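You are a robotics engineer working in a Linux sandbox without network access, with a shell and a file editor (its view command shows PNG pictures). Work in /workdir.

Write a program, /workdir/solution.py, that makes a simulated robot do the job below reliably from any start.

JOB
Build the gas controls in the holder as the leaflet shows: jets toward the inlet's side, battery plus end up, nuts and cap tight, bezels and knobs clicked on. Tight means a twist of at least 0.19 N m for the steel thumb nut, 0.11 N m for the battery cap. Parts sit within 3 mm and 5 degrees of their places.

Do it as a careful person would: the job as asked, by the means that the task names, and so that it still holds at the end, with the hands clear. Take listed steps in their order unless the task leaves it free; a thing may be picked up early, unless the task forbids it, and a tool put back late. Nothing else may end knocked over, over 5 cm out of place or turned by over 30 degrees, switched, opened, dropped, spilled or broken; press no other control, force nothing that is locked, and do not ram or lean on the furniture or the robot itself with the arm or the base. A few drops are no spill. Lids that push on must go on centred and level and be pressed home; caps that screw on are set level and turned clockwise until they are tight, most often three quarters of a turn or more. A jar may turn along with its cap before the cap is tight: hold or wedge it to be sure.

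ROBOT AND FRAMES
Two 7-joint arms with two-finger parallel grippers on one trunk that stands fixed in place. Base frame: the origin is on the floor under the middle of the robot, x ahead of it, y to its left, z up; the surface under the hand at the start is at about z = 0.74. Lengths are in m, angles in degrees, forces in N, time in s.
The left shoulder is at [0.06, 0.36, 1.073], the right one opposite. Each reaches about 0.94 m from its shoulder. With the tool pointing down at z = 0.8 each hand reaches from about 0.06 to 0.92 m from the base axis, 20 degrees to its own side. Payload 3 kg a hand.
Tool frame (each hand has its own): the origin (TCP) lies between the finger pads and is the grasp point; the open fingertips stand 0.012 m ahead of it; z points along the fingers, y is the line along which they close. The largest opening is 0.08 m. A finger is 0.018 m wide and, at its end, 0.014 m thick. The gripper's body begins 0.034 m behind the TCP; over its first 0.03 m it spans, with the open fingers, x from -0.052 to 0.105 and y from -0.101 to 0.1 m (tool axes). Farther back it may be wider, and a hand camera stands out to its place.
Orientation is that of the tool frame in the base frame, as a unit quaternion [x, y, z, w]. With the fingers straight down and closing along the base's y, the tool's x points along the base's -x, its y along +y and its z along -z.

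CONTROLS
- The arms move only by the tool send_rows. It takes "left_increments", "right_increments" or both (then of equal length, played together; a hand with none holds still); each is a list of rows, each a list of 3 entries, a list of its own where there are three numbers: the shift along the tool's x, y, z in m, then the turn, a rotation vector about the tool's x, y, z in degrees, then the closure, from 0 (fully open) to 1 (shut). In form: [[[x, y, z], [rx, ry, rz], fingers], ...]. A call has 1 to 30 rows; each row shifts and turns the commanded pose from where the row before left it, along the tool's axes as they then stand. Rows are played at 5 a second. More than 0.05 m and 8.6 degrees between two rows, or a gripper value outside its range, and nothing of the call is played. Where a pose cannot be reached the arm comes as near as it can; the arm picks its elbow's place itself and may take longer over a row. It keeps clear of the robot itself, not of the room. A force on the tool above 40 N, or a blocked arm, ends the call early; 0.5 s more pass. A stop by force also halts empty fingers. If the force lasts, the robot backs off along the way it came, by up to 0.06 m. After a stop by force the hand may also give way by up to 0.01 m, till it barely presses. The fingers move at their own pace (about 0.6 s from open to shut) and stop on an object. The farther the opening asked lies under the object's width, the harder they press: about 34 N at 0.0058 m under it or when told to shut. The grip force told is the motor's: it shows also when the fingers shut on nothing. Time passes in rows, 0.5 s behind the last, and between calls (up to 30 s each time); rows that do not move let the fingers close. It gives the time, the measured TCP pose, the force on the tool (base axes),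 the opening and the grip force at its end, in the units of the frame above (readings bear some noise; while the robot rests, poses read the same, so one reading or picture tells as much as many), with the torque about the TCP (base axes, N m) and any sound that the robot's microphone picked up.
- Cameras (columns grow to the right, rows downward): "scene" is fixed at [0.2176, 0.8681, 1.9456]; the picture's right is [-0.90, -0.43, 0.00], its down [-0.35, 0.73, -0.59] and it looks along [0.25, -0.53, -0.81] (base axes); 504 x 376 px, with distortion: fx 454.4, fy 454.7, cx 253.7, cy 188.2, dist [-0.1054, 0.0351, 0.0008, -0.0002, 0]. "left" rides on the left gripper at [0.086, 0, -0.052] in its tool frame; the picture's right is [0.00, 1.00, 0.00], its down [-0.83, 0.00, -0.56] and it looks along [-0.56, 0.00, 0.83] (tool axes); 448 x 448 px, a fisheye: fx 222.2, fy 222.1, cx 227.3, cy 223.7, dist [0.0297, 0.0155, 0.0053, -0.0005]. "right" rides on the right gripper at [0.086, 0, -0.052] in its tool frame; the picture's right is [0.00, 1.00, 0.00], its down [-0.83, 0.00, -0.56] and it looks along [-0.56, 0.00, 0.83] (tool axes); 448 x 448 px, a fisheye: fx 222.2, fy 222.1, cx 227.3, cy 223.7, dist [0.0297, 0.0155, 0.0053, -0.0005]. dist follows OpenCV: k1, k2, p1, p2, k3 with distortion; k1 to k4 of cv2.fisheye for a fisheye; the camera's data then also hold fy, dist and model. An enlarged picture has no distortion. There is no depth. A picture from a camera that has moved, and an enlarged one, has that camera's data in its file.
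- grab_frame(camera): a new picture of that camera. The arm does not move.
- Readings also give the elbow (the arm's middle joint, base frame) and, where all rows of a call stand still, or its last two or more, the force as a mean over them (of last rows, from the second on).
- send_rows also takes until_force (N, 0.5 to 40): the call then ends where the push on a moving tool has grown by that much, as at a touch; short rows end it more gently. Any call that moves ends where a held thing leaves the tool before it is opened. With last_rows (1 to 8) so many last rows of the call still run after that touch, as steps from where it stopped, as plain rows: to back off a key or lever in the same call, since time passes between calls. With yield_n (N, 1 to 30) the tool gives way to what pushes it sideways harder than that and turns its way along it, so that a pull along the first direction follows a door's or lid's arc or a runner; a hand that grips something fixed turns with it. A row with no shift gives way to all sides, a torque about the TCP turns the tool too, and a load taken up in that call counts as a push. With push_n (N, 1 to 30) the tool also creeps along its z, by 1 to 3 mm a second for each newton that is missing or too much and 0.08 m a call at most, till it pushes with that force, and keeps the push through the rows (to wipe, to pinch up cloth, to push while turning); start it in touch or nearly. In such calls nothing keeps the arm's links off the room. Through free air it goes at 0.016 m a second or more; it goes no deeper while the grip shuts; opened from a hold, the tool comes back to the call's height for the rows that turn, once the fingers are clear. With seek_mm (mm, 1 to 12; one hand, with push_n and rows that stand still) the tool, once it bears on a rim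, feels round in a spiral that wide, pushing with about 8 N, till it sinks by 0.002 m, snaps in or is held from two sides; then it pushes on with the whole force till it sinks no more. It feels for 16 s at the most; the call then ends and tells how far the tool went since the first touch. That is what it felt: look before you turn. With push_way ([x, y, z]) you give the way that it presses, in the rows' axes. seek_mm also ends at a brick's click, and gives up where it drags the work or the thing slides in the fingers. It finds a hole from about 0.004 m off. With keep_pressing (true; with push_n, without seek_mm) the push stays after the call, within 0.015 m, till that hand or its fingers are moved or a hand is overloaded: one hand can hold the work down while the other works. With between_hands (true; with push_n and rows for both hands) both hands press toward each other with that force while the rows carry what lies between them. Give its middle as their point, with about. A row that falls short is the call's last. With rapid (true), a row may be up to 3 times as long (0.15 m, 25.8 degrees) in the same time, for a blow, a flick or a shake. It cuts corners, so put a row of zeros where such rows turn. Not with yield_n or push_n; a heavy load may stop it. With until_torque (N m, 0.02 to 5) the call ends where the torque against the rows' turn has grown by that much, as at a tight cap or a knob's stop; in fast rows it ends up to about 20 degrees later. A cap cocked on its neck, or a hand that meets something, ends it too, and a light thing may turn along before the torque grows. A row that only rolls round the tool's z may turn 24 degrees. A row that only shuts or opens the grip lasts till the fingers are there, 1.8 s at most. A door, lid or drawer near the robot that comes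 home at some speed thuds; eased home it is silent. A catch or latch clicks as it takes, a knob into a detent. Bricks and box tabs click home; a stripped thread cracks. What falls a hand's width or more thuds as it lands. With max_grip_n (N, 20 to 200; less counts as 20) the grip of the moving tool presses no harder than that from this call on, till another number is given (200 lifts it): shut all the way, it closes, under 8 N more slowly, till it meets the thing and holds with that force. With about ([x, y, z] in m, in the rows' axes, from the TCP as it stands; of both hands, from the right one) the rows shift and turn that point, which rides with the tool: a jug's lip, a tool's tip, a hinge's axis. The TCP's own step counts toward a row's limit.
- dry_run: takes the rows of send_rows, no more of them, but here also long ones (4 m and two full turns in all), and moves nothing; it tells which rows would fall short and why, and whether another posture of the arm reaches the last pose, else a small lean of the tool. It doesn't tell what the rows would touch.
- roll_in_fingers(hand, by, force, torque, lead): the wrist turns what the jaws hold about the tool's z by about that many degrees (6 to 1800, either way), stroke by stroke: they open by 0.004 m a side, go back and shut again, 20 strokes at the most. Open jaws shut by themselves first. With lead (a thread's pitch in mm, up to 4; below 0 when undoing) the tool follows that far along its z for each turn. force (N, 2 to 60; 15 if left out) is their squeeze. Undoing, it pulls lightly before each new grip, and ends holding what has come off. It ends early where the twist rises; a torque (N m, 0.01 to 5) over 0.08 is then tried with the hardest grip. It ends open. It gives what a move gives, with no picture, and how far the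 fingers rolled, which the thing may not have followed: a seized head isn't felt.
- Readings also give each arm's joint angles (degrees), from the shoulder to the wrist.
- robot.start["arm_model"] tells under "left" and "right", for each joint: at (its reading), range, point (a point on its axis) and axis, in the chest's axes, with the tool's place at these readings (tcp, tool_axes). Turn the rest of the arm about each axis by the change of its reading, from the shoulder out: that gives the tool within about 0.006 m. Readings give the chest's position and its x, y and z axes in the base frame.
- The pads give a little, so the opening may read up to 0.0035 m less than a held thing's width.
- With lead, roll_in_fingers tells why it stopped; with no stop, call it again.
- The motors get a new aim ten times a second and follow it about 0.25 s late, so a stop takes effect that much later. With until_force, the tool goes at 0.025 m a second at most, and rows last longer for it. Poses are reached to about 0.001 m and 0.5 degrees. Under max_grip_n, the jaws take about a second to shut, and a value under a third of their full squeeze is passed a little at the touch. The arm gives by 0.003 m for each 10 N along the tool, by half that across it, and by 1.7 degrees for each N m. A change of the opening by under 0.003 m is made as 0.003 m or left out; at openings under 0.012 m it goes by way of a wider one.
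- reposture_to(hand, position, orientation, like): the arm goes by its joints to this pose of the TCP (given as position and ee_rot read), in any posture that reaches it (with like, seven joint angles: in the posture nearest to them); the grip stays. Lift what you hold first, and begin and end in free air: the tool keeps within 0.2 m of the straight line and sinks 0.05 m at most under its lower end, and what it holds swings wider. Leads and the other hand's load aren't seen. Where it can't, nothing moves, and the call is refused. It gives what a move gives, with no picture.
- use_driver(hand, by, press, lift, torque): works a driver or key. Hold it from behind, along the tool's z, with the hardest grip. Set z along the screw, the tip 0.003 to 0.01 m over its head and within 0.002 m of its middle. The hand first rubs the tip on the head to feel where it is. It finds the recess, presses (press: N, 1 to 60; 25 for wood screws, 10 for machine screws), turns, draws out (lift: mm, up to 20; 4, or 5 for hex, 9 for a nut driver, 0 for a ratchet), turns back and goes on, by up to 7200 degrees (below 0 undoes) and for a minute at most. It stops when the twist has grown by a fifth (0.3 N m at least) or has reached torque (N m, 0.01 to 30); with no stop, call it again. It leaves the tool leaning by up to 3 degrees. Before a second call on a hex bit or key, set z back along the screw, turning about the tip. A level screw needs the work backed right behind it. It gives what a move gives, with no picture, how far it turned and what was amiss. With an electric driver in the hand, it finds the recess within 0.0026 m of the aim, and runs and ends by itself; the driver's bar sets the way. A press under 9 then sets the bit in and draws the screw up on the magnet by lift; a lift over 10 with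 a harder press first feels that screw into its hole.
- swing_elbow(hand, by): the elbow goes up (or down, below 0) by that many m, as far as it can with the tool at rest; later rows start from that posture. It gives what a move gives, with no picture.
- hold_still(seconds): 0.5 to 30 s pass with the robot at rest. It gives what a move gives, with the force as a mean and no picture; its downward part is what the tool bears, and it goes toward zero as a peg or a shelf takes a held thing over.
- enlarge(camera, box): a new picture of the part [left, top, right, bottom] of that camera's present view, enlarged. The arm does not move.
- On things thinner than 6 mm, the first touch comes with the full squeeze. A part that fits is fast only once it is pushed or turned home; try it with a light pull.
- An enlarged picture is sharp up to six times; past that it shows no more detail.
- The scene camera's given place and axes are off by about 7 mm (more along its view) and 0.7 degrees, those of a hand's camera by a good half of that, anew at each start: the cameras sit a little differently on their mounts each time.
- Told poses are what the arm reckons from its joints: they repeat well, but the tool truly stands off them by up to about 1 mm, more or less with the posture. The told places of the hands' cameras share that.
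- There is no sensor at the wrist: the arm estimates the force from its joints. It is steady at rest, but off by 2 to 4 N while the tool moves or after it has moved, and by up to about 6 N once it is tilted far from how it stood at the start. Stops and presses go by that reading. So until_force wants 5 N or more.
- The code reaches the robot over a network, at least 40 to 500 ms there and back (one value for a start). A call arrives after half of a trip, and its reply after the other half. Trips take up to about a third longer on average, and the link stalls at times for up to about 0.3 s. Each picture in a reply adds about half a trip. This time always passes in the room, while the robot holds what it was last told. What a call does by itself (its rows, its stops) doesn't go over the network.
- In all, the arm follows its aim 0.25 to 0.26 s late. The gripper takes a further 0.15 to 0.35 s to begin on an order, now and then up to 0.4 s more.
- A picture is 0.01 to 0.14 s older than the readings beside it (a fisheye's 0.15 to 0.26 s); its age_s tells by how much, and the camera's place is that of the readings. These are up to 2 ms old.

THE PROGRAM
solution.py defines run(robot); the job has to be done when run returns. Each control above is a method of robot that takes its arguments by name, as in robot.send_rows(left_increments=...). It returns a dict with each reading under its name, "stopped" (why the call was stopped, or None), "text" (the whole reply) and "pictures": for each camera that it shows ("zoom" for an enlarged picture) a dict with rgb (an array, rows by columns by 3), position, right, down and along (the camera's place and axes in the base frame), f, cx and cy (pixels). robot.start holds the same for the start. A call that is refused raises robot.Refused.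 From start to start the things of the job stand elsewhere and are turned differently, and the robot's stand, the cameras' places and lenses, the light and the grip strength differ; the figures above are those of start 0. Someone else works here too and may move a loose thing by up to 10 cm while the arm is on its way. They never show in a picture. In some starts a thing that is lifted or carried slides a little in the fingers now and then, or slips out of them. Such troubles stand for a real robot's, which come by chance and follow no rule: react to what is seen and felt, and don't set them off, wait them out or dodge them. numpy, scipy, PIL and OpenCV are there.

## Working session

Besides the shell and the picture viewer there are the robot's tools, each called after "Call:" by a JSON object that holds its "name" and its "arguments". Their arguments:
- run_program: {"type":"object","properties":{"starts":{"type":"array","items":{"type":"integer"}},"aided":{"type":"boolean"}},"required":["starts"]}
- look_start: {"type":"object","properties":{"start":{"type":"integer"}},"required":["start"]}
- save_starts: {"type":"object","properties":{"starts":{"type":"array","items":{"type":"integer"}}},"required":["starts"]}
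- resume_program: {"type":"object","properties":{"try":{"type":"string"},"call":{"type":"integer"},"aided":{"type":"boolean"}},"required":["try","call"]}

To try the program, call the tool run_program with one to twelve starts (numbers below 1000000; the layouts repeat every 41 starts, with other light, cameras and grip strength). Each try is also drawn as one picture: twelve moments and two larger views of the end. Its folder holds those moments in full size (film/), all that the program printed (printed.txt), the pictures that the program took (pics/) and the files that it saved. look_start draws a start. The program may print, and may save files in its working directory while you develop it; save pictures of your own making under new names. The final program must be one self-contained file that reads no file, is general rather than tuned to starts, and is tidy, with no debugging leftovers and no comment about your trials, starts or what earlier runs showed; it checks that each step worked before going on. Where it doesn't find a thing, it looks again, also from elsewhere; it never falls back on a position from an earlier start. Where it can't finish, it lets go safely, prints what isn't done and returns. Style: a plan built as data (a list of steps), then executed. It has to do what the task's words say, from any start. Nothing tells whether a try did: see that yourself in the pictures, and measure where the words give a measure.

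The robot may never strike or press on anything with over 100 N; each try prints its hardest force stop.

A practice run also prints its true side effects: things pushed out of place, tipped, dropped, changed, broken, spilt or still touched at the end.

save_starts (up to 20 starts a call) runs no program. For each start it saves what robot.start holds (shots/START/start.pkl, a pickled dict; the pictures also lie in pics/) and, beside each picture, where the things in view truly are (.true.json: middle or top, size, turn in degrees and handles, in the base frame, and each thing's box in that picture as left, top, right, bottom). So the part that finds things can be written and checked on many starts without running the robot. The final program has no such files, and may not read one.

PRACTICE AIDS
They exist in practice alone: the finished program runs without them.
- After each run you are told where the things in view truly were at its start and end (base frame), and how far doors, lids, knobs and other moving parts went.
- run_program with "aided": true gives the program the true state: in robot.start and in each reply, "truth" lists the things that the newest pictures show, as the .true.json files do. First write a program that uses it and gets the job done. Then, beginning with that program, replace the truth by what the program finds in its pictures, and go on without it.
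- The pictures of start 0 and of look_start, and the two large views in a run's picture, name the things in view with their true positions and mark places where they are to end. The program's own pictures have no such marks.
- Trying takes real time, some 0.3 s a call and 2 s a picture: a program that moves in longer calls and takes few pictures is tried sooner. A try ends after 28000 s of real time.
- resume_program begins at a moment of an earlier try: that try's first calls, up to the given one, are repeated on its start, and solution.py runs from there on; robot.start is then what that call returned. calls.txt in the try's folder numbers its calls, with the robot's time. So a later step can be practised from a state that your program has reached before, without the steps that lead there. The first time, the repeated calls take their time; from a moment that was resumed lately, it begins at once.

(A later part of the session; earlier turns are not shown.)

```bash
cd /workdir; cat src/10_geometry.py src/20_models.py src/30_vision.py
```

```text
from collections import Counter
from contextlib import contextmanager, suppress
from dataclasses import dataclass
from functools import cached_property
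from itertools import chain, islice, product

import cv2
import numpy as np
from numpy.lib.stride_tricks import sliding_window_view
from scipy import ndimage
from scipy.spatial import ConvexHull
from scipy.spatial.distance import cdist
from scipy.spatial.transform import Rotation

MM = 0.001
UP = np.array([0.0, 0.0, 1.0])
TABLE = 0.74
HANDS = ("left", "right")
EVERY_WAY, ON_LEVEL, SHIFTS = (0, 1, 2, 3, 4, 5), (0, 1, 5), (0, 1, 2)


# ---------------------------------------------------------------- poses (4 x 4 matrices)

def pose(position=(0, 0, 0), rotation=None):
    t = np.eye(4)
    t[:3, 3] = position
    if rotation is not None:
        t[:3, :3] = rotation
    return t


def shift(x=0.0, y=0.0, z=0.0):
    return pose((x, y, z))


def turn(axis, degrees):
    """A turn about "x", "y", "z" or a unit vector."""
    axis = np.eye(3)["xyz".index(axis)] if isinstance(axis, str) else np.asarray(axis, float)
    return pose(rotation=cv2.Rodrigues(axis * np.radians(degrees))[0])


def inverse(t):
    return pose(-t[:3, :3].T @ t[:3, 3], t[:3, :3].T)


def apply(t, points):
    return np.asarray(points, float) @ t[:3, :3].T + t[:3, 3]


def unit(v):
    v = np.asarray(v, float)
    return v / np.maximum(np.linalg.norm(v, axis=-1, keepdims=True), 1e-12)


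def rotation_vector(matrix):
    return Rotation.from_matrix(matrix[:3, :3]).as_rotvec()


def angle_between(a, b):
    return float(np.degrees(np.arccos(np.clip(unit(a) @ unit(b), -1, 1))))


def swing(a, b):
    """The least turn that takes direction a to direction b."""
    axis = np.cross(a, b)
    if np.linalg.norm(axis) < 1e-9:
        axis = np.cross(a, (0.6, 0.8, 0.1))
    return turn(unit(axis), angle_between(a, b))


def about(point, rotation):
    return pose(point) @ rotation @ pose(-np.asarray(point))


def heading(v):
    return float(np.degrees(np.arctan2(v[1], v[0])))


def wrap(degrees):
    return (degrees + 180.0) % 360.0 - 180.0


def distance(a, b):
    return float(np.linalg.norm(a[:3, 3] - b[:3, 3]))


def angle_apart(a, b):
    return float(np.degrees(np.linalg.norm(rotation_vector(inverse(a) @ b))))


# ---------------------------------------------------------------- shapes

class Shape:
    """Convex solids that hide and collide, and the edges that a camera sees. Sizes are given in mm."""

    def __init__(self, paint, spacing=1.0, grain=2.5):
        self.colour, self.spacing, self.grain = paint, spacing, grain
        self.solids, self.cones, self.paints = [], [], []
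        self.points, self.tangents, self.skin, self.dabs, self.facing = np.zeros((5, 0, 3))

    def paint(self, colour):
        self.colour = colour
        return self

    def solid(self, corners):
        """Add a convex solid, with points all over its skin, and dabs of its paint well inside its faces."""
        hull = ConvexHull(np.asarray(corners, float) * MM)
        corners, faces, grain = hull.points[hull.vertices], hull.points[hull.simplices], self.grain * MM
        self.solids.append((corners, np.unique(hull.equations.round(6), axis=0)))
        skin = [corners]
        for a, b, c in faces:
            n = int(np.ceil(np.linalg.norm([a - b, b - c, c - a], axis=1).max() / grain))
            i, j = np.triu_indices(n + 1)
            skin.append(a + np.outer(j / n, b - a) + np.outer(i / n, c - b))
        skin = np.vstack(skin)
        self.skin = np.vstack([self.skin, skin[np.unique(np.floor(skin / grain), axis=0, return_index=True)[1]]])
        areas = np.cumsum(np.linalg.norm(np.cross(faces[:, 1] - faces[:, 0], faces[:, 2] - faces[:, 0]), axis=1))
        count = int(np.clip(hull.area / grain ** 2 / 2, 8, 150))
        chosen = np.searchsorted(areas, (np.arange(count) + 0.5) / count * areas[-1])
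        shares = np.random.default_rng(0).dirichlet((3, 3, 3), count)
        self.dabs = np.vstack([self.dabs, (shares[..., None] * faces[chosen]).sum(1)])
        self.facing = np.vstack([self.facing, hull.equations[chosen, :3]])
        self.paints += [self.colour] * count
        return self

    def edge(self, points, tangents):
        self.points = np.vstack([self.points, points * MM])
        self.tangents = np.vstack([self.tangents, unit(tangents)])
        return self

    def line(self, *corners):
        for a, b in zip(np.array(corners[:-1], float), np.array(corners[1:], float)):
            n = max(1, round(np.linalg.norm(b - a) / self.spacing))
            self.edge(a + np.outer((np.arange(n) + 0.5) / n, b - a), np.tile(b - a, (n, 1)))
        return self

    def ring(self, radius, z, frame=np.eye(4), arc=(0, 360)):
        n = max(16, round(np.radians(arc[1] - arc[0]) * radius / self.spacing))
        a = np.radians(arc[0] + (np.arange(n) + 0.5) / n * (arc[1] - arc[0]))
        points = np.c_[radius * np.cos(a), radius * np.sin(a), np.full(n, z)]
        return self.edge(apply(frame, points), np.c_[-np.sin(a), np.cos(a), 0 * a] @ frame[:3, :3].T)

    def prism(self, outline, axis, low, high, edges=True):
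        """A convex outline drawn out along axis 0, 1 or 2."""
        ends = [np.insert(np.array(outline, float), axis, level, axis=1) for level in (low, high)]
        if edges:
            for end in ends:
                self.line(*end, end[0])
            for a, b in zip(*ends):
                self.line(a, b)
        return self.solid(np.vstack(ends))

    def box(self, x, y, z, edges=True):
        return self.prism([(x[0], y[0]), (x[1], y[0]), (x[1], y[1]), (x[0], y[1])], 2, *z, edges)

    def lathe(self, profile, frame=np.eye(4), rings=None):
        """A convex solid of revolution from (radius, z) pairs; rings lists the pairs that show as edges."""
        a = np.radians(np.arange(0, 360, 18))
        self.solid(apply(frame, [(r * c, r * s, z) for r, z in profile for c, s in zip(np.cos(a), np.sin(a))]))
        for i in range(len(profile)) if rings is None else rings:
            self.ring(*profile[i], frame)
        return self.flanks(profile, frame)

    def flanks(self, profile, frame=np.eye(4), arc=180):
        """A surface of revolution whose outline shows; it runs arc degrees to each side of the x axis."""
        for (r0, z0), (r1, z1) in zip(profile, profile[1:]):
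            n = int(abs(z1 - z0) / self.spacing)
            for k in (np.arange(n) + 0.5) / max(n, 1):
                centre = apply(frame, (0, 0, z0 + k * (z1 - z0))) * MM
                radius, slope = (r0 + k * (r1 - r0)) * MM, (r1 - r0) / (z1 - z0)
                self.cones.append([*centre, *frame[:3, 2], radius, slope, np.cos(np.radians(arc))])
        return self

    def done(self):
        most = max(len(planes) for _, planes in self.solids)
        self.planes = np.array([np.vstack([p] + [p[:1]] * (most - len(p))) for _, p in self.solids])
        self.corners = np.vstack([corners for corners, _ in self.solids])
        self.cones = np.array(self.cones).reshape(-1, 9)
        self.paints = np.array(self.paints)
        self.low, self.high = self.corners.min(0), self.corners.max(0)
        self.middle = (self.low + self.high) / 2
        self.radius = np.linalg.norm(self.corners - self.middle, axis=1).max()
        return self

    def depth(self, points):
        """About how far each point lies outside the shape (below zero inside)."""
        return (self.planes[..., :3] @ points.T + self.planes[..., 3:]).max(1).min(0)

    def hides(self, points, eye, margin=-0.15 * MM):
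        """Which points can't be seen from eye, if the shape is larger by margin."""
        ahead = points - eye
        along = np.clip(ahead @ (self.middle - eye) / (ahead ** 2).sum(1), 0, 1)
        if np.linalg.norm(eye + along[:, None] * ahead - self.middle, axis=1).min(initial=9) > self.radius + margin:
            return np.zeros(len(points), bool)
        start = (self.planes[..., :3] @ points.T + self.planes[..., 3:] - margin).astype(np.float32)
        end = (self.planes[..., :3] @ eye + self.planes[..., 3] - margin).astype(np.float32)[..., None]
        with np.errstate(divide="ignore", invalid="ignore"):
            crossing = start / (start - end)
        enter = np.where(start > 0, np.where(end > 0, 2, crossing), 0).max(1)
        leave = np.where(end > 0, np.where(start > 0, -1, crossing), 1).min(1)
        return (enter < leave).any(0)

    def edges_from(self, eye, every=1):
        """The points and tangents of the edges and outlines that are seen from eye."""
        points, tangents = [self.points[::every]], [self.tangents[::every]]
        if len(self.cones):
            cones = self.cones[::every]
            centre, axis, radius, slope = cones[:, :3], cones[:, 3:6], cones[:, 6:7], cones[:, 7:8]
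            height = ((eye - centre) * axis).sum(1, keepdims=True)
            out = eye - centre - height * axis
            cos = (radius + slope * height) / np.maximum(np.linalg.norm(out, axis=1, keepdims=True), 1e-9)
            sin = np.sqrt(1 - np.clip(cos, -1, 1) ** 2)
            for side in (-1, 1):
                spoke = cos * unit(out) + side * sin * np.cross(axis, unit(out))
                seen = (np.abs(cos[:, 0]) < 0.98) & (spoke[:, 0] >= cones[:, 8])
                points.append((centre + radius * spoke)[seen])
                tangents.append(unit(axis + slope * spoke)[seen])
        points, tangents = np.vstack(points), np.vstack(tangents)
        seen = ~self.hides(points, eye) & (np.abs((tangents * unit(eye - points)).sum(1)) < 0.97)
        return points[seen], tangents[seen]


# ---------------------------------------------------------------- the parts, each standing as it is built in
# x runs along the holder away from the inlet's end, y points to the inlet's side.

STUDS = (-160, 160)
PORTS = (-105, -25, 55)
TUBE = 114
SEAT = 166


def holder_shape():
    shape = Shape("wood", 1.5, 6).box((-205, 205), (-35, 35), (0, 12), False)
    shape.line((205, 35, 12), (205, -35, 12), (-205, -35, 12), (-205, 35, 12), (205, 35, 12))
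    shape.box((-162, -115), (23, 33), (11, 12), False).paint("blue")
    for end in (-1, 1):
        shape.box((end * 148.2, end * 184), (-18, 18), (12, 27.4))
        wall = [(172.6, 27.4), (184, 27.4), (184, 42.5), (175.6, 42.5), (172.6, 38)]
        shape.prism([(end * x, z) for x, z in wall], 1, -18, 18)
        for side in (-1, 1):
            wall = [(10.4, 27.4), (18, 27.4), (18, 42.5), (13.4, 42.5), (10.4, 38)]
            shape.prism([(side * y, z) for y, z in wall], 0, end * 148.2, end * 172.6)
            shape.ring(3.5, 13.4, shift(end * 195, side * 24))
    return shape.done()


def board_shape(length, width, pegs=()):
    x, y = length / 2, width / 2
    shape = Shape("wood", 3, 12).box((-x, x), (-y, y), (0, 14), False)
    shape.line((x, y, 14), (x, -y, 14), (-x, -y, 14), (-x, y, 14), (x, y, 14))
    for peg in pegs:
        shape.lathe([(2.5, 14), (2.5, 28)], shift(*peg), rings=())
    return shape.done()


def leaflet_shape():
    shape = Shape("white", 3, 20).prism([(0, 0), (135, 265), (270, 0)], 0, -210, 210, False)
    return shape.line((-210, 45, 88), (-210, 0, 0), (210, 0, 0), (210, 45, 88)).done()


def manifold_shape():
    shape = Shape("dark", 1.5, 4).box((-172, 172), (-10, 10), (0, 20)).paint("steel")
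    for x in STUDS:
        shape.lathe([(3, 20), (3, 55.5), (2.9, 67), (2, 68)], shift(x), rings=(0, 1, 3))
    for x in PORTS:
        shape.ring(4.4, 20, shift(x))
    inlet = shift(-136, 0, 10) @ turn("x", -90)
    shape.paint("brass").lathe([(7.6, 10), (7.6, 18)], inlet)
    return shape.lathe([(5.7, 18), (5.7, 32.5), (4.2, 34)], inlet, rings=(0, 2)).done()


def strip_shape():
    shape = Shape("steel", 1.5, 5).box((-178, 178), (-29, 29), (18.6, 20.6), False)
    shape.line((178, 29, 20.6), (178, -29, 20.6), (-178, -29, 20.6), (-178, 29, 20.6), (178, 29, 20.6))
    for y in (-29, 29):
        shape.box((-178, 178), (y, y * 27 / 29), (0, 18.6), False)
        shape.line((178, y, 20.6), (178, y, 0), (-178, y, 0), (-178, y, 20.6))
    for x, radius in [(x, 3.8) for x in STUDS] + [(x, 13) for x in PORTS]:
        shape.ring(radius, 20.6, shift(x))
    return shape.paint("black").lathe([(11, 20.6), (11, 44.6)], shift(TUBE)).ring(7.5, 44.6, shift(TUBE)).done()


def valve_shape():
    shape = Shape("brass").box((-11.7, 11.7), (-14.3, 14.3), (0.4, 19.6))
    for side in (-1, 1):
        cheek = [(10.45, 0), (14.6, 0), (14.6, -14), (12.4, -14), (10.45, -11.4)]
        shape.prism([(side * y, z) for y, z in cheek], 0, -12, 12)
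    jet = shift(0, 0, 9) @ turn("x", -90)
    shape.lathe([(3.85, 14.6), (3.85, 30.7)], jet).lathe([(4.5, 30.7), (4.5, 36.5), (2.8, 38.5)], jet, rings=(0, 2))
    shape.lathe([(2.9, -10), (3.9, -9), (3.9, 0)], rings=(0, 2))
    round_side = [(4 * np.cos(a), 4 * np.sin(a)) for a in np.radians(np.linspace(-128.7, 128.7, 13))]
    shape.prism(round_side, 2, 27.7, 62.5, False).flanks([(4, 28), (4, 62)], arc=128)
    shape.ring(3, 63, arc=(-120, 120)).line((-1.5, -2.6, 63), (-1.5, 2.6, 63))
    shape.line((-2.5, -3.1, 28), (-2.5, -3.1, 62), (-2.5, 3.1, 62), (-2.5, 3.1, 28))
    return shape.paint("steel").lathe([(9.4, 20), (9.4, 27.7)]).done()


def spacer_shape():
    return Shape("white").lathe([(7, 0), (7.45, 0.45), (7.45, 35.55), (7, 36)], rings=(0, 1, 2, 3)).ring(4.5, 36).ring(4.5, 0).done()


def nut_shape():
    shape = Shape("steel").lathe([(11.2, 4), (12.1, 4.6), (12.1, 14.15), (11.6, 15)], rings=(1, 2, 3))
    return shape.lathe([(7.6, 0), (7.6, 4)]).ring(3.3, 15).ring(3.8, 0).done()


def battery_shape():
    shape = Shape("teal").lathe([(6.6, 0), (7.1, 1.5), (7.1, 37)], rings=(1, 2))
    shape.paint("copper").lathe([(7.1, 37), (7.1, 47.5)], rings=())
    shape.paint("steel").lathe([(7.1, 47.5), (7.1, 48.3)], rings=(1,))
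    return shape.lathe([(2.6, 48.3), (2.6, 50.2)], rings=(1,)).done()


def cap_shape():
    shape = Shape("black").lathe([(14.8, 0.2), (14.8, 22.15), (13.3, 23.65)], rings=(0, 1)).ring(11.5, 0.2)
    return shape.paint("red").lathe([(9, 23.65), (9, 24.65), (7.5, 26)], rings=(0, 1)).done()


def bezel_shape():
    shape = Shape("black").lathe([(23.95, 5.1), (24.2, 8.5), (21.4, 14)])
    return shape.lathe([(12.7, 0), (12.7, 5.1)], rings=(0,)).ring(8.9, 14).ring(8.9, 0).done()


def with_pointer(shape):
    """The knob's rib and the white line on its top."""
    shape.box((-18.8, -17), (-1.1, 1.1), (7, 23.6), False)
    shape.line((-18.8, 1.1, 7), (-18.8, 1.1, 23.6), (-18.8, -1.1, 23.6), (-18.8, -1.1, 7))
    return shape.box((-14.7, -3), (-1.45, 1.45), (26.8, 27.5))


def knob_shape():
    shape = Shape("steel").lathe([(19, 0), (20.1, 1.6), (20.1, 4.3), (18.3, 6)], rings=(1, 2)).ring(5.2, 0)
    with_pointer(shape.lathe([(18.3, 6), (17.5, 22.9), (15.9, 25.5)], rings=(1,)))
    return shape.paint("black").lathe([(15.9, 25.6), (15, 26.6)]).done()


POINTER = with_pointer(Shape("steel")).done()


@dataclass(frozen=True)
class Grip:
    """The jaws close on the point (x, z in mm), across the part's y axis turned by one of the turns (None: by any).

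    An endwise grip closes along the part's axis. It only serves to move a part that lies on its side.
    """
    x: float
    z: float
    width: float
    turns: tuple = None
    cost: float = 0.0
    endwise: bool = False


@dataclass(frozen=True, eq=False)
class Kind:
    """A keyed kind has to be turned the right way. One that is let go up to askew degrees off upright comes to stand."""
    name: str
    shape: Shape
    count: int = 1
    grips: tuple = ()
    keyed: bool = True
    askew: float = 0.0


ACROSS, ALONG = (0, 180), (90, 270)
HOLDER = Kind("holder", holder_shape())
PEG_BOARD = Kind("board with pegs", board_shape(200, 190, [(x, 57) for x in (-75, -25, 25, 75)]))
PLAIN_BOARD = Kind("plain board", board_shape(230, 210))
LEAFLET = Kind("leaflet", leaflet_shape())
MANIFOLD = Kind("manifold", manifold_shape(), 1, tuple(Grip(x, 11, 20, ACROSS, abs(x) / 20) for x in range(-60, 61, 15)))
STRIP = Kind("strip", strip_shape(), 1, (Grip(0, 11, 58, ACROSS), Grip(TUBE, 34, 22, ALONG, 3),
                                         Grip(TUBE, 34, 22, (75, 105, 255, 285), 4)))
VALVE = Kind("valve", valve_shape(), 3, (Grip(0.75, 42, 6.5, ALONG), Grip(0, 42, 8, ACROSS, 1),
                                         Grip(0.75, 52, 6.5, ALONG, 2), Grip(0, 52, 8, ACROSS, 3),
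                                         Grip(0, -5, 29.2, ACROSS, 9), Grip(0, 10, 23.4, ALONG, 9)), askew=12)
SPACER = Kind("spacer", spacer_shape(), 2, (Grip(0, 25, 15), Grip(0, 31, 15, cost=1), Grip(0, 18, 15, cost=2), Grip(0, 6, 15, cost=3),
                                            Grip(0, 18, 36, cost=3, endwise=True)), keyed=False, askew=11)
NUT = Kind("nut", nut_shape(), 2, (Grip(0, 9.5, 24.5), Grip(0, 7.5, 15, cost=3, endwise=True)), keyed=False, askew=24)
BATTERY = Kind("battery", battery_shape(), 1, (Grip(0, 42, 14.2), Grip(0, 25, 14.2, cost=4),
                                               Grip(0, 25.2, 50.4, cost=4, endwise=True)), keyed=False, askew=7)
CAP = Kind("cap", cap_shape(), 1, (Grip(0, 12, 30),), keyed=False, askew=24)
BEZEL = Kind("bezel", bezel_shape(), 3, (Grip(0, 8.5, 48.6),), keyed=False, askew=12)
KNOB = Kind("knob", knob_shape(), 3, (Grip(0, 15, 36.6), Grip(0, 6, 40.2, cost=4),
                                      Grip(0, 13.3, 26.6, cost=3, endwise=True)), askew=27)
SMALL_PARTS = (VALVE, SPACER, NUT, BATTERY, CAP, BEZEL, KNOB)


@dataclass(eq=False)
class Thing:
    """A thing on the bench. One that isn't seen has been let go, and its pose is only what is expected."""
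    kind: Kind
    at: np.ndarray
    loose: bool = True
    seen: bool = True

    @property
    def shape(self):
        return self.kind.shape

    @property
    def middle(self):
        return apply(self.at, self.shape.middle)

    @property
    def corners(self):
        return apply(self.at, self.shape.corners)

    @property
    def skin(self):
        return apply(self.at, self.shape.skin)

    @property
    def tilt(self):
        return angle_between(self.at[:3, 2], UP)


# ---------------------------------------------------------------- the gripper, in the tool's frame

FINGER = Shape("black", grain=3).box((-9, 9), (0, 14.5), (-9, 12), False).prism(
    [(8, -9), (16, -9), (27, -26), (27, -37), (8, -37)], 0, -10.5, 10.5, False).done()
PALM = Shape("white", grain=7).prism(
    [(-22, -32), (22, -32), (27, -42), (34, -100), (-34, -100), (-27, -42)], 1, -105, 105, False).done()
WRIST = Shape("black", grain=6).box((-54, -26), (-17, 17), (-87, -41), False).box((66, 109), (-17, 17), (-87, -42), False)
WRIST.lathe([(48, -100), (85, -125), (85, -150)], rings=()).done()


def gripper(at, opening):
    """The pieces of a gripper that its camera sees, as (shape, pose) pairs."""
    return [(PALM, at)] + [(FINGER, at @ turn("z", side) @ shift(0, opening / 2)) for side in (0, 180)]


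# ---------------------------------------------------------------- pictures, and shapes fitted to their edges

# Ranges of brightness and of warmth, both against the table's grey.
PAINTS = {"black": ((0, 0.68), (-0.2, 0.3)), "dark": ((0, 0.95), (-0.2, 0.2)), "steel": ((0.45, 9), (-0.2, 0.42)),
          "white": ((0.6, 9), (-0.15, 0.25)), "wood": ((0.5, 9), (0.11, 0.45)), "brass": ((0, 9), (0.27, 1)),
          "copper": ((0, 9), (0.12, 1)), "red": ((0, 9), (0.35, 1)), "teal": ((0, 9), (-1, -0.06)),
          "blue": ((0.15, 9), (-1, -0.25))}
WIDTHS = (8, 5, 3, 2, 1.2, 0.7, 0.4, 0.25)


def sample(image, uv):
    """The image at the pixels uv (..., 2)."""
    flat = np.asarray(uv, np.float32).reshape(-1, 2)
    count = len(flat)
    grid = np.resize(flat, (count // 1024 + 1, 1024, 2)) if count else np.zeros((1, 1, 2), np.float32)
    out = cv2.remap(image, grid, None, cv2.INTER_LINEAR, borderMode=cv2.BORDER_REPLICATE)
    return out.reshape(-1, *image.shape[2:])[:count].reshape(*np.shape(uv)[:-1], *image.shape[2:])


class View:
    """An enlarged picture with its camera's pose, the table's colour in it, and the (shape, pose) pairs that block it."""

    def __init__(self, picture, mount=np.eye(4), grey=(110, 110, 110), blockers=()):
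        self.rgb = picture["rgb"]
        axes = Rotation.from_matrix(np.array([picture[k] for k in ("right", "down", "along")]).T).as_matrix()
        self.told = pose(picture["position"], axes)
        self.camera = self.told @ mount
        self.f, self.centre = picture["f"], np.array([picture["cx"], picture["cy"]])
        self.grey, self.blockers = np.array(grey), list(blockers)
        self.smooth = cv2.GaussianBlur(self.rgb.astype(np.float32), (0, 0), 1.0)
        self.dx = cv2.Scharr(self.smooth, -1, 1, 0, scale=1 / 32)
        self.dy = cv2.Scharr(self.smooth, -1, 0, 1, scale=1 / 32)
        self.noise = float(np.median(np.linalg.norm(self.dx[::3, ::3], axis=2)))

    @property
    def eye(self):
        return self.camera[:3, 3]

    @property
    def tool(self):
        return self.told @ inverse(CAMERA)

    @property
    def scale(self):
        """About how many pixels a metre on the table takes."""
        return self.f / (self.eye[2] - TABLE)

    def project(self, points):
        local = (np.asarray(points) - self.eye) @ self.camera[:3, :3]
        return local[..., :2] / np.maximum(local[..., 2:], 1e-3) * self.f + self.centre

    def rays(self, uv):
        flat = (np.asarray(uv, float) - self.centre) / self.f
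        return unit(np.concatenate([flat, np.ones_like(flat[..., :1])], -1) @ self.camera[:3, :3].T)

    def on_level(self, uv, z):
        rays = self.rays(uv)
        return self.eye + rays * (z - self.eye[2]) / rays[..., 2:]

    def shows(self, points, blockers=()):
        """Which points lie in the picture, and behind none of its own blockers and none of the things given."""
        uv = self.project(points)
        seen = ((uv > 3) & (uv < np.array(self.rgb.shape[1::-1]) - 4)).all(-1)
        for shape, at, margin in [(*b, 0.7 * MM) for b in self.blockers] + [(t.shape, t.at, -0.5 * MM) for t in blockers]:
            if seen.any():
                back = inverse(at)
                seen[seen] = ~shape.hides(apply(back, points[seen]), apply(back, self.eye), margin)
        return seen

    def has_paint(self, uv, paint):
        colour = sample(self.smooth, uv) / self.grey
        warmth = (colour[..., 0] - colour[..., 2]) / (colour[..., 0] + colour[..., 2] + 0.05)
        (dim, bright), (cold, warm) = PAINTS[paint]
        return (colour.mean(-1) > dim) & (colour.mean(-1) < bright) & (warmth > cold) & (warmth < warm)

    @cached_property
    def edges(self):
        """The picture's edge pixels, their tangents, and their steepness."""
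        xx, xy, yy = (self.dx ** 2).sum(2), (self.dx * self.dy).sum(2), (self.dy ** 2).sum(2)
        steepness = np.sqrt((xx + yy) / 2 + np.hypot((xx - yy) / 2, xy))
        v, u = np.nonzero(steepness > 1.5 * self.noise + 0.7)
        angle = np.arctan2(2 * xy[v, u], xx[v, u] - yy[v, u]) / 2
        uv, normal, here = np.c_[u, v], np.c_[np.cos(angle), np.sin(angle)], steepness[v, u]
        peak = (here > sample(steepness, uv + normal)) & (here >= sample(steepness, uv - normal))
        return uv[peak], normal[peak] @ [[0, 1], [-1, 0]], here[peak] - 1.5 * self.noise

    def outline(self, shape, at, every=1, blockers=()):
        """The shape's visible edge points and their tangents, in the base frame."""
        points, tangents = shape.edges_from(apply(inverse(at), self.eye), every)
        points, tangents = apply(at, points), tangents @ at[:3, :3].T
        seen = self.shows(points, blockers)
        return points[seen], tangents[seen]

    def normals(self, points, tangents):
        """Pixels, edge normals in the picture, and the pixels along them that a shift of one metre gives."""
        local = (points - self.eye) @ self.camera[:3, :3]
        uv = local[:, :2] / local[:, 2:] * self.f + self.centre
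        along = unit(self.project(points + 1e-4 * tangents) - uv)
        normal = np.c_[-along[:, 1], along[:, 0]]
        slope = np.c_[normal, -(normal * local[:, :2]).sum(1) / local[:, 2]] * self.f / local[:, 2:]
        return uv, normal, slope @ self.camera[:3, :3].T

    def nearest_edges(self, uv, normal, sigma):
        """How far along its normal each point is from an edge of the picture, and the trust in that."""
        steps = np.arange(-np.ceil(2.5 * sigma) - 1, np.ceil(2.5 * sigma) + 2)
        line = uv[:, None] + steps[:, None] * normal[:, None]
        dx, dy = sample(self.dx, line), sample(self.dy, line)
        nx, ny = normal[:, :1, None].astype(np.float32), normal[:, 1:, None].astype(np.float32)
        across = np.sqrt(((dx * nx + dy * ny) ** 2).sum(2))
        aslant = ((dy * nx - dx * ny) ** 2).sum(2)[:, 1:-1]
        before, here, after = across[:, :-2], across[:, 1:-1], across[:, 2:]
        peak = (here > before) & (here >= after)
        where = steps[1:-1] + np.where(peak, (after - before) / (2 * (2 * here - before - after) + 1e-6), 0)
        clear = np.maximum(here - 1.5 * self.noise, 0)
        weight = peak * clear / (clear + 2.0) * (here ** 2 / (here ** 2 + aslant + 1e-6)) ** 4
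        weight = weight * np.exp(-0.5 * (where / sigma) ** 2)
        total = weight.sum(1)
        return (weight * where).sum(1) / (total + 1e-9), np.minimum(total, weight.max(1) * 1.5)

    def misfit(self, points, tangents, width):
        """For edge points: the way in which the picture can move each, how far it would (m), and the trust in that."""
        uv, normal, slope = self.normals(points, tangents)
        scale = np.median(np.linalg.norm(slope, axis=1))
        offset, weight = self.nearest_edges(uv, normal, max(width * MM * scale, 1.0))
        return slope / scale, offset / scale, weight


def nudge(step):
    """A small shift and turn, given as six numbers."""
    return pose(step[:3], cv2.Rodrigues(np.array(step[3:], float))[0])


def fit(shape, at, views, widths, free=EVERY_WAY, blockers=(), axes=np.eye(3), every=1):
    """Move a shape till its edges lie on those of the pictures; widths tells how far to look (mm), stage by stage.

    free lists the shifts (0 to 2) and turns (3 to 5) that may change, along the given axes.
    Gives the pose, and the share of the edges that were found.
    """
    free, support = list(free), 0.0
    damping = np.array([1.0] * 3 + [min(shape.radius, 0.015) ** 2] * 3)[free] * 0.002
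    for width in widths:
        back = inverse(at)
        outlines = [(view, *view.outline(shape, at, every * (1 + (width > 1)), blockers)) for view in views]
        outlines = [(view, apply(back, p), t @ back[:3, :3].T) for view, p, t in outlines if len(p)]
        if not outlines:
            return at, 0.0
        for _ in range(3):
            centre = apply(at, shape.middle)
            points = [apply(at, p) for _, p, _ in outlines]
            misfits = [view.misfit(p, t @ at[:3, :3].T, width) for p, (view, _, t) in zip(points, outlines)]
            ways, offsets, weights = map(np.concatenate, zip(*misfits))
            rows = np.c_[ways @ axes, np.cross(np.vstack(points) - centre, ways) @ axes][:, free]
            step = np.zeros(6)
            step[free] = np.linalg.solve(rows.T * weights @ rows + np.diag(damping * (weights.sum() + 1)),
                                         rows.T * weights @ offsets)
            at = about(centre, nudge([*axes @ step[:3], *axes @ step[3:]])) @ at
            support = float(weights.mean())
    return at, support


def refit(shape, at, views, free=EVERY_WAY, blockers=(), axes=np.eye(3), widest=3):
    """Fit a shape that is about in place to close pictures: the best of fits that look ever farther for its edges."""
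    fits = []
    for widths in (WIDTHS[first:] for first, width in enumerate(WIDTHS[:-1]) if width <= widest):
        shifted, _ = fit(shape, at, views, widths[:2], [way for way in free if way in SHIFTS], blockers, axes)
        fits.append(fit(shape, shifted, views, widths[len(widths) > 3:], free, blockers, axes))
    return max(fits, key=lambda found: found[1])


def likeness(shape, at, views, blockers=()):
    """How well the pictures' colours agree with the shape's paints, from 0 to 1."""
    agree = {}
    for view in views:
        eye = apply(inverse(at), view.eye)
        seen = ((unit(eye - shape.dabs) * shape.facing).sum(1) > 0.3) & ~shape.hides(shape.dabs, eye)
        seen[seen] = view.shows(apply(at, shape.dabs[seen]), blockers)
        for paint in np.unique(shape.paints[seen]):
            uv = view.project(apply(at, shape.dabs[seen & (shape.paints == paint)]))
            agree.setdefault(paint, []).extend(view.has_paint(uv, paint))
    weights = [min(len(dabs), 25) for dabs in agree.values()]
    return float(np.average([np.mean(dabs) for dabs in agree.values()], weights=weights)) if agree else 0.0
```

```bash
cd /workdir; cat src/35_search.py src/60_bench.py
```

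```text
# ---------------------------------------------------------------- finding things whose pose isn't known

DIRECTIONS = 8


def edge_cells(points, tangents, centre, cell):
    """The direction, row and column of level edges in a grid whose cell (0, 0) lies at centre."""
    direction = np.round(np.arctan2(tangents[:, 1], tangents[:, 0]) / np.pi * DIRECTIONS).astype(int) % DIRECTIONS
    return direction, *np.round((points[:, :2] - centre[:2]) / cell).astype(int).T


def fresh_edges(view, things):
    """The view's edges that belong to none of the things."""
    known = np.zeros(view.rgb.shape[:2], np.uint8)
    for shape, at in [(thing.shape, thing.at) for thing in things] + view.blockers:
        for corners, _ in shape.solids:
            if (apply(inverse(view.camera) @ at, corners)[:, 2] > 0.005).all():
                hull = cv2.convexHull(np.clip(view.project(apply(at, corners)), -9999, 9999).astype(np.int32))
                is_board = shape.paints[0] == "wood" and np.ptp(corners[:, 0]) > 0.15
                cv2.drawContours(known, [hull], 0, 1, 1 if is_board else -1)
        u, v = view.project(view.outline(shape, at)[0]).astype(int).T
        known[v, u] = 1
    uv, tangents, steepness = view.edges
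    away = cv2.distanceTransform(1 - known, cv2.DIST_L2, 3)[uv[:, 1], uv[:, 0]] > 2 + 1.5 * MM * view.scale
    return uv[away], tangents[away], steepness[away]


def edge_grid(views, things, centre, cell, half):
    """For each direction, how near the cells of a level grid round centre are to such a fresh edge."""
    grid = np.zeros((DIRECTIONS, 2 * half + 1, 2 * half + 1), np.float32)
    for view in views:
        uv, tangents, steepness = fresh_edges(view, things)
        points = view.on_level(uv, centre[2])
        direction, i, j = edge_cells(points, view.on_level(uv + tangents, centre[2]) - points, centre, cell)
        inside = (np.abs(i) <= half) & (np.abs(j) <= half)
        np.maximum.at(grid, (direction[inside], i[inside] + half, j[inside] + half), (steepness / (steepness + 3))[inside])
    grid = np.maximum(grid, 0.7 * np.maximum(np.roll(grid, 1, 0), np.roll(grid, -1, 0)))
    grid = np.maximum(grid, 0.8 * ndimage.maximum_filter(grid, (1, 3, 3)))
    return grid - ndimage.gaussian_filter(grid.mean(0), 2)


def correlate(grid, cells, reach):
    """How well edge cells lie on the grid's edges, summed, for each shift by up to reach cells."""
    direction, i, j = cells
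    windows = sliding_window_view(grid, (2 * reach + 1, 2 * reach + 1), axis=(1, 2))
    half = windows.shape[1] // 2
    inside = (np.abs(i) <= half) & (np.abs(j) <= half)
    return windows[direction[inside], i[inside] + half, j[inside] + half].sum(0)


def overlap(view, grid, points, tangents, centre, cell, reach):
    """How well edge points, as the view shows them, lie on the edges of its grid, for each shift by up to reach cells."""
    level, onward = (view.on_level(view.project(p), centre[2]) for p in (points, points + 0.1 * MM * tangents))
    return correlate(grid, edge_cells(level, onward - level, centre, cell), reach)


def seen_shift(view, points, tangents, reach=24):
    """The level shift, of up to reach mm, that brings edge points best onto the view's edges."""
    centre = points.mean(0)
    scores = overlap(view, edge_grid([view], [], centre, MM, reach + 70), points, tangents, centre, MM, reach)
    return np.append(np.subtract(peaks(scores, 1, 0)[0], reach), 0) * MM


def fit_mount(shape, at, views):
    """How a camera sits on its mount, from pictures of a level, fixed shape. Gives that, the pose and the support."""
    mount, support = np.eye(4), 0.0
    for stage, width in enumerate(np.repeat((3, 2, 1.5, 1, 0.7, 0.5, 0.35, 0.25), 3)):
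        rows, offsets, weights = [], [], []
        for view in views:
            view.camera = view.told @ mount
            points, tangents = view.outline(shape, at)
            if len(points):
                ways, offset, weight = view.misfit(points, tangents, width)
                if stage < 3:
                    offset, weight = ways @ seen_shift(view, points[::3], tangents[::3]), np.full(len(ways), 0.1)
                axes = view.camera[:3, :3]
                rows.append(np.c_[ways, np.cross(points - at[:3, 3], ways)[:, 2],
                                  -ways @ axes, -np.cross(points - view.eye, ways) @ axes])
                offsets.append(offset)
                weights.append(weight)
        if not rows:
            break
        rows, offsets, weights = np.vstack(rows), np.concatenate(offsets), np.concatenate(weights)
        damping = np.diag([1, 1, 1, 0.01, 1, 1, 1, 0.04, 0.04, 0.04])
        step = np.linalg.solve(rows.T * weights @ rows + damping, rows.T * weights @ offsets)
        at = about(at[:3, 3], nudge([*step[:3], 0, 0, step[3]])) @ at
        mount, support = mount @ nudge(step[4:]), float(weights.mean())
    return mount, at, support


@dataclass
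class Match:
    thing: Thing
    support: float = 0.0
    likeness: float = 0.0
    length: float = 0.0

    @property
    def good(self):
        return self.support > 0.36 and self.likeness > 0.55

    @property
    def score(self):
        return (self.support - 0.2) * self.likeness * self.length ** 0.25


def judge(kind, at, views, blockers, widths, free=EVERY_WAY):
    """Fit a kind from a guess, and tell how well it explains the pictures."""
    at, support = fit(kind.shape, at, views, widths, free, blockers, every=2)
    if kind is KNOB:
        spins = [at @ turn("z", spin) for spin in range(0, 360, 8)]
        at = max(spins, key=lambda spun: found_length(POINTER, spun, views, 0.6, [Thing(kind, spun), *blockers]))
        at, support = fit(kind.shape, at, views, (0.8, widths[-1]), free, blockers, every=2)
    length = kind.shape.spacing * sum(len(view.outline(kind.shape, at, 1, blockers)[0]) for view in views)
    return Match(Thing(kind, at), support, likeness(kind.shape, at, views, blockers), length)


def levelled(thing, views, blockers):
    """A thing that seems all but level, fitted as level if the pictures bear that out, and not sunk into its support."""
    axis, up = thing.at[:3, 2], UP * np.sign(thing.at[2, 2])
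    if angle_between(axis, up) > 8:
        return thing
    (at, support), (_, askew) = (fit(thing.shape, at, views, WIDTHS[-3:], (0, 1, 2, 5), blockers)
                                 for at in (about(thing.middle, swing(axis, up)) @ thing.at, thing.at))
    if support < 0.88 * askew and angle_between(axis, up) > 1.5:
        return thing
    raised = [Thing(thing.kind, shift(0, 0, by * MM) @ at) for by in np.arange(0, 4, 0.5)]
    return next((t for t in raised if clearance(t.corners, blockers) > -0.8 * MM), raised[0])


def plausible(thing, views, things):
    """Whether a thing has room to be where it seems, and has its edges found in every direction, not along one line."""
    inner = apply(thing.at, 0.7 * thing.shape.skin + 0.3 * thing.shape.middle)
    buried = [inner[:, 2] < TABLE - MM] + [other.shape.depth(apply(inverse(other.at), inner)) < 0 for other in things]
    twice = any(other.kind is thing.kind and np.linalg.norm(other.middle - thing.middle) < 0.02 for other in things)
    weakest = 0.0
    for view in views:
        points, tangents = view.outline(thing.shape, thing.at, 1, things)
        if len(points) > 10:
            normals, trust = view.normals(points, tangents)[1], view.misfit(points, tangents, 0.5)[2]
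            shares = np.linalg.solve(normals.T @ normals + 0.01 * np.eye(2), normals.T * trust @ normals)
            weakest += np.linalg.eigvals(shares).real.min() / len(views)
    return np.any(buried, axis=0).mean() < 0.15 and not twice and weakest > 0.25


def found_length(shape, at, views, width, blockers):
    outlines = [(view, *view.outline(shape, at, 1, blockers)) for view in views]
    return sum((view.misfit(p, t, width)[2] - 0.2).sum() for view, p, t in outlines if len(p))


def find_flat(kind, level, guess, reach, turns, views, blockers):
    """Look for a large thing on the table by the edges of its face at level, near a guess and turned from it."""
    shape, cell = kind.shape, 3 * MM
    face = np.flatnonzero(np.abs(shape.points[:, 2] - level) < 2 * MM)
    face = face[::max(1, len(face) // 120)]
    centre, reach = guess[:3, 3] + level * UP, int(reach / cell)
    grid = edge_grid(views, blockers, centre, cell, reach + int(np.linalg.norm(shape.points[face], axis=1).max() / cell) + 2)
    guesses = []
    for at in [guess @ turn("z", by) for by in turns]:
        scores = correlate(grid, edge_cells(apply(at, shape.points[face]), shape.tangents[face] @ at[:3, :3].T, centre, cell), reach)
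        for i, j in peaks(scores, 3, 4):
            guesses.append((scores[i, j], shift((i - reach) * cell, (j - reach) * cell) @ at))
    apart = []
    for _, at in sorted(guesses, key=lambda g: -g[0]):
        if len(apart) < 30 and all(distance(at, other) > 8 * MM or angle_apart(at, other) > 5 for other in apart):
            apart.append(at)
    guesses = sorted(apart, key=lambda at: -likeness(shape, at, views))[:5] + apart[:5]
    return max((judge(kind, at, views, blockers, (4, 2, 1), ON_LEVEL) for at in guesses), key=lambda match: match.score)


def peaks(scores, count, apart):
    """The places of the highest scores that lie apart."""
    scores, places = scores.copy(), []
    for _ in range(count):
        i, j = np.unravel_index(scores.argmax(), scores.shape)
        places.append((i, j))
        scores[max(i - apart, 0):i + apart + 1, max(j - apart, 0):j + apart + 1] = -np.inf
    return places


def attitudes(kind):
    """The ways in which a small part may be lying."""
    if kind is VALVE:
        rests = [np.eye(4), turn("y", 90), turn("y", -90), turn("x", 90), turn("x", -41)]
        return [turn("z", spin) @ rest for rest in rests for spin in range(0, 360, 15)]
    tilts = np.arange(0, 91 if kind is SPACER else 181, 22.5)
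    return [turn("z", spin) @ turn("y", tilt) for tilt in tilts
            for spin in np.linspace(0, 360, max(1, round(16 * np.sin(np.radians(tilt)))), endpoint=False)]


def identify(spot, views, things):
    """The part that lies near a spot which the first view shows, or None."""
    cell, reach = 1.3 * MM, 24
    things = [t for t in things if t.shape.depth(apply(inverse(t.at), spot[None]))[0] < 0.09]
    grids = [edge_grid([view], things, spot, cell, reach + 60) for view in views]
    column = spot + np.outer(np.arange(0, 0.12, 3 * MM), UP)
    top = max([np.flatnonzero(t.shape.depth(apply(inverse(t.at), column)) < 0.02).max(initial=0) for t in things], default=0)
    rises = np.arange(0, max(top, 1) * 3 * MM + MM, 3 * MM)
    slants = [(view.eye - spot)[:2] / (view.eye - spot)[2] for view in views]
    matches = []
    for kind in SMALL_PARTS:
        guesses = []
        for attitude in attitudes(kind):
            at = pose(spot - apply(attitude, kind.shape.middle)) @ attitude
            at[2, 3] += TABLE - apply(at, kind.shape.corners)[:, 2].min()
            scores, count = 0.0, 1
            for view, grid, slant in zip(views, grids, slants):
                points, tangents = kind.shape.edges_from(apply(inverse(at), view.eye), 3)
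                seen = overlap(view, grid, apply(at, points), tangents @ at[:3, :3].T, spot, cell, reach)
                scores = scores + np.array([np.roll(seen, np.round(rise * (slant - slants[0]) / cell).astype(int), (0, 1))
                                            for rise in rises])
                count += len(points)
            k, i, j = np.unravel_index(scores.argmax(), scores.shape)
            by = (np.array([i, j]) - reach) * cell + rises[k] * slants[0]
            guesses.append((scores.max() / count, shift(*by, rises[k]) @ at))
        guesses = [at for _, at in sorted(guesses, key=lambda g: -g[0])[:12]]
        rough = [at for at in guesses if likeness(kind.shape, at, views, things) > 0.45][:5]
        rough = sorted((fit(kind.shape, at, views, (2, 1.2, 0.6), blockers=things, every=2) for at in rough), key=lambda f: -f[1])
        matches += [judge(kind, at, views, things, (0.6, 0.35)) for at, _ in rough[:2]]
    matches = [match for match in matches if match.good and plausible(match.thing, views, things)]
    return levelled(max(matches, key=lambda match: match.score).thing, views, things) if matches else None


def unexplained(view, things, holder, least):
    """The spots on the holder's table where the view has fresh edges that run in all directions."""
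    uv, tangents, steepness = fresh_edges(view, things)
    contrast = (steepness / (sample(view.smooth, uv).mean(1) + 30)) ** 2
    x, y, _ = apply(inverse(holder), view.on_level(uv, TABLE + 0.012)).T
    weights = contrast / (contrast + 0.04 ** 2) * ((np.abs(x) < 0.585) & (y > -0.32) & (y < 0.42)) * view.scale * MM
    spread = np.zeros(view.rgb.shape, np.float32)
    spread[uv[:, 1], uv[:, 0]] = weights[:, None] * tangents[:, (0, 0, 1)] * tangents[:, (0, 1, 1)]
    xx, xy, yy = cv2.split(cv2.GaussianBlur(spread, (0, 0), 0.015 * view.scale, borderType=cv2.BORDER_CONSTANT))
    density = (xx + yy) / 2 - np.hypot((xx - yy) / 2, xy)
    density[density < ndimage.maximum_filter(density, 5)] = 0
    places = [(u, v) for v, u in peaks(density, 12, int(0.02 * view.scale)) if density[v, u] > least]
    return [view.on_level(place, TABLE + 0.012) for place in places]


# ---------------------------------------------------------------- knowing where everything is

class Bench:
    """The two arms, and what is known of the things on the table."""

    def __init__(self, robot):
        self.arms = [Arm(robot, hand) for hand in HANDS]
        self.things = []
        self.holder = None

    def others(self, *things):
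        return [thing for thing in self.things if thing not in things]

    def nearest_arm(self, point):
        return min(self.arms, key=lambda arm: np.linalg.norm(point - arm.kinematics.shoulder))

    def missing(self, kinds):
        return [kind for kind in kinds if sum(thing.kind is kind for thing in self.things) < kind.count]

    def travel(self, arm, goal):
        """Bring a hand to a pose by a clear way, with the other hand at rest."""
        for other in self.arms:
            if other is not arm and goal is not arm.rest and distance(other.aim, other.rest) > 0.01:
                self.travel(other, other.rest)
        if arm.twist > 85 and not arm.held:
            with suppress(Trouble):
                high = upright(eased(arm, arm.aim, 1.0))
                arm.move(*plan_route(arm, shift(0, 0, (arm.rest - high)[2, 3]) @ high, self.things))
                arm.reposture(arm.rest)
        arm.move(*plan_route(arm, goal, self.others(arm.held and arm.held.thing)))
        if 35 < arm.twist <= 85 and headroom(arm, goal) > 0.08:
            arm.command("swing_elbow", by=0.2)
            arm.move(goal)

    def go_on(self, arm, stops):
        """Bring an empty hand to the next of the stops to which it has a clear way."""
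        arm.opening = OPEN
        for stop in islice(stops, 3):
            with suppress(Trouble):
                return self.travel(arm, stop)
        return self.travel(arm, next(stops))

    def find_holder(self):
        """Find the holder by its two blue seats."""
        for (x, y), arm in product(((0.6, 0.04), (0.6, 0.25), (0.6, -0.2), (0.45, 0.0), (0.8, 0.0)), self.arms):
            centre = np.array([x, y, TABLE])
            self.go_on(arm, vantages(arm, centre, 0.45, []))
            view = arm.look(centre, 0.36)
            view.grey = arm.grey = np.median(view.rgb, axis=(0, 1))
            blue = view.has_paint(np.indices(view.rgb.shape[:2]).T, "blue").T
            _, _, sizes, middles = cv2.connectedComponentsWithStats(blue.T.astype(np.uint8))
            seats = view.on_level(middles[1:][sizes[1:, cv2.CC_STAT_AREA] > 100], TABLE + 0.032)
            for a, b in product(seats, seats):
                if a[1] > b[1] and abs(np.linalg.norm(a - b) - 2 * SEAT * MM) < 0.025:
                    guess = pose(((a + b) / 2 * (1, 1, 0)) + TABLE * UP) @ turn("z", heading(b - a))
                    match = find_flat(HOLDER, 12 * MM, guess, 0.02, np.arange(-3, 3.1, 1), [view], [])
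                    if match.support > 0.25 and match.likeness > 0.6:
                        self.holder = Thing(HOLDER, match.thing.at, loose=False)
                        self.things.append(self.holder)
                        return
        raise Trouble("the holder was not found")

    def calibrate(self, arm):
        """Find how the hand's camera sits, from pictures of the nearer seat."""
        side = np.sign(arm.kinematics.shoulder[1])
        seat, views = apply(self.holder.at, (-side * SEAT * MM, 0, 0.03)), []
        for yaw, lean, slope in ((0, -25, 0), (0, 0, 5), (0, 22, 35), (60, 0, 30), (-50, -22, 10), (-70, 15, 35),
                                 (-140, 0, 30), (-150, -20, 5)):
            offset = apply(turn("z", yaw * side) @ turn("y", -slope), 0.24 * UP)
            tool = sight(seat, offset, yaw * side, lean)
            tool = shift(0, 0, max(0.0, 0.11 - headroom(arm, tool))) @ tool
            with suppress(Trouble):
                if arm.reaches([tool])[0]:
                    self.travel(arm, tool)
                    views.append(arm.look(seat, 0.055))
        arm.mount, at, support = fit_mount(HOLDER.shape, self.holder.at, views)
        if support < 0.34:
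            raise Trouble(f"the {arm.hand} camera does not see the holder clearly")
        self.holder.at = at

    def patches(self):
        return [apply(self.holder.at, (x, y, 0)) for x in (-0.45, -0.15, 0.15, 0.45)
                for y in ((-0.12, 0.2) if x in (-0.45, 0.15) else (0.2, -0.12))]

    def find_large_things(self, kinds, first=(-0.05, 0.0)):
        views = []
        for centre in self.patches():
            arm = self.nearest_arm(centre)
            with suppress(Trouble):
                self.go_on(arm, vantages(arm, centre, 0.36, self.things, first))
                views.append((arm, arm.look(centre, 0.21)))
        for arm in {seer for seer, _ in views}:
            grey = np.median([view.rgb[::4, ::4] for seer, view in views if seer is arm], axis=(0, 1, 2))
            arm.grey[:] = grey
            for view in [view for seer, view in views if seer is arm]:
                view.grey = grey
        for kind in kinds:
            level, near, reach, turns = LARGE_THINGS[kind]
            match = find_flat(kind, level * MM, self.holder.at @ near, reach, turns, [view for _, view in views], self.things)
            if match.good:
                match.thing.loose = bool(kind.grips)
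                self.things.append(match.thing)

    def scan(self, centre, half=0.2, least=0.02, first=(-0.05, 0.0)):
        """Look over a patch of the table from two places: strike off the parts that are gone, and add the new ones."""
        arm = self.nearest_arm(centre)
        stops = vantages(arm, centre, 0.24 + half / 2, self.things, first)
        self.go_on(arm, stops)
        wide = arm.look(centre, half)
        for thing in [t for t in self.things if t.loose and t.kind in SMALL_PARTS]:
            blockers = self.others(thing)
            if np.abs(thing.middle - centre).max() < half * 0.9 and wide.shows(thing.corners, blockers).mean() > 0.9:
                match = judge(thing.kind, thing.at, [wide], blockers, (2, 1.2, 0.7), (0, 1))
                if match.support < 0.25 or match.likeness < 0.45 or distance(match.thing.at, thing.at) > 5 * MM:
                    self.things.remove(thing)
        spots = [spot for spot in unexplained(wide, self.things, self.holder.at, least) if np.abs(spot - centre).max() < half]
        if spots:
            views = [arm.look(spot, 0.062) for spot in spots]
            self.go_on(arm, stops)
            for spot, view in zip(spots, views):
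                thing = identify(spot, [view, arm.look(spot, 0.062)], self.things)
                if thing:
                    self.things.append(thing)

    def search(self, kinds, rounds=3):
        """Look over the whole table while any of the kinds is missing, each round from elsewhere and for fainter signs."""
        for least, first in ((0.014, (-0.12, 0.12)), (0.009, (-0.12, -0.12)), (0.005, (0.0, 0.0)))[:rounds]:
            large = [kind for kind in self.missing(kinds) if kind in LARGE_THINGS]
            if large:
                self.find_large_things(large, first)
            alike = [thing.middle for thing in self.things if thing.kind in self.missing(kinds)]
            for centre in sorted(self.patches(), key=lambda c: sum(np.linalg.norm(c - middle) for middle in alike)):
                with suppress(Trouble):
                    if any(kind in SMALL_PARTS for kind in self.missing(kinds)):
                        self.scan(centre, least=least, first=first)

    def survey(self):
        """Find the holder, set the cameras right by it, and list what is on the table. Tells whether the first two worked."""
        self.things = []
        try:
            self.find_holder()
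            for arm in self.arms:
                self.calibrate(arm)
        except Trouble as trouble:
            print(trouble)
            return False
        self.find_large_things(list(LARGE_THINGS))
        self.search(LARGE_THINGS, rounds=2)
        for centre in self.patches():
            with suppress(Trouble):
                self.scan(centre)
        self.search(SMALL_PARTS, rounds=1)
        return True


# For each: the height of its face (mm), where on the bench it belongs, how far from there to look, and at what turns.
LARGE_THINGS = {STRIP: (20, shift(0, 0.03), 0.33, range(0, 360, 2)),
                LEAFLET: (0, shift(0, 0.28), 0.22, range(-20, 21)),
                MANIFOLD: (20, shift(0, 0.0), 0.33, range(0, 360, 2)),
                PEG_BOARD: (14, shift(-0.335, 0.02), 0.25, range(-46, 47, 2)),
                PLAIN_BOARD: (14, shift(0.335, 0.02), 0.25, range(-46, 47, 2))}
```

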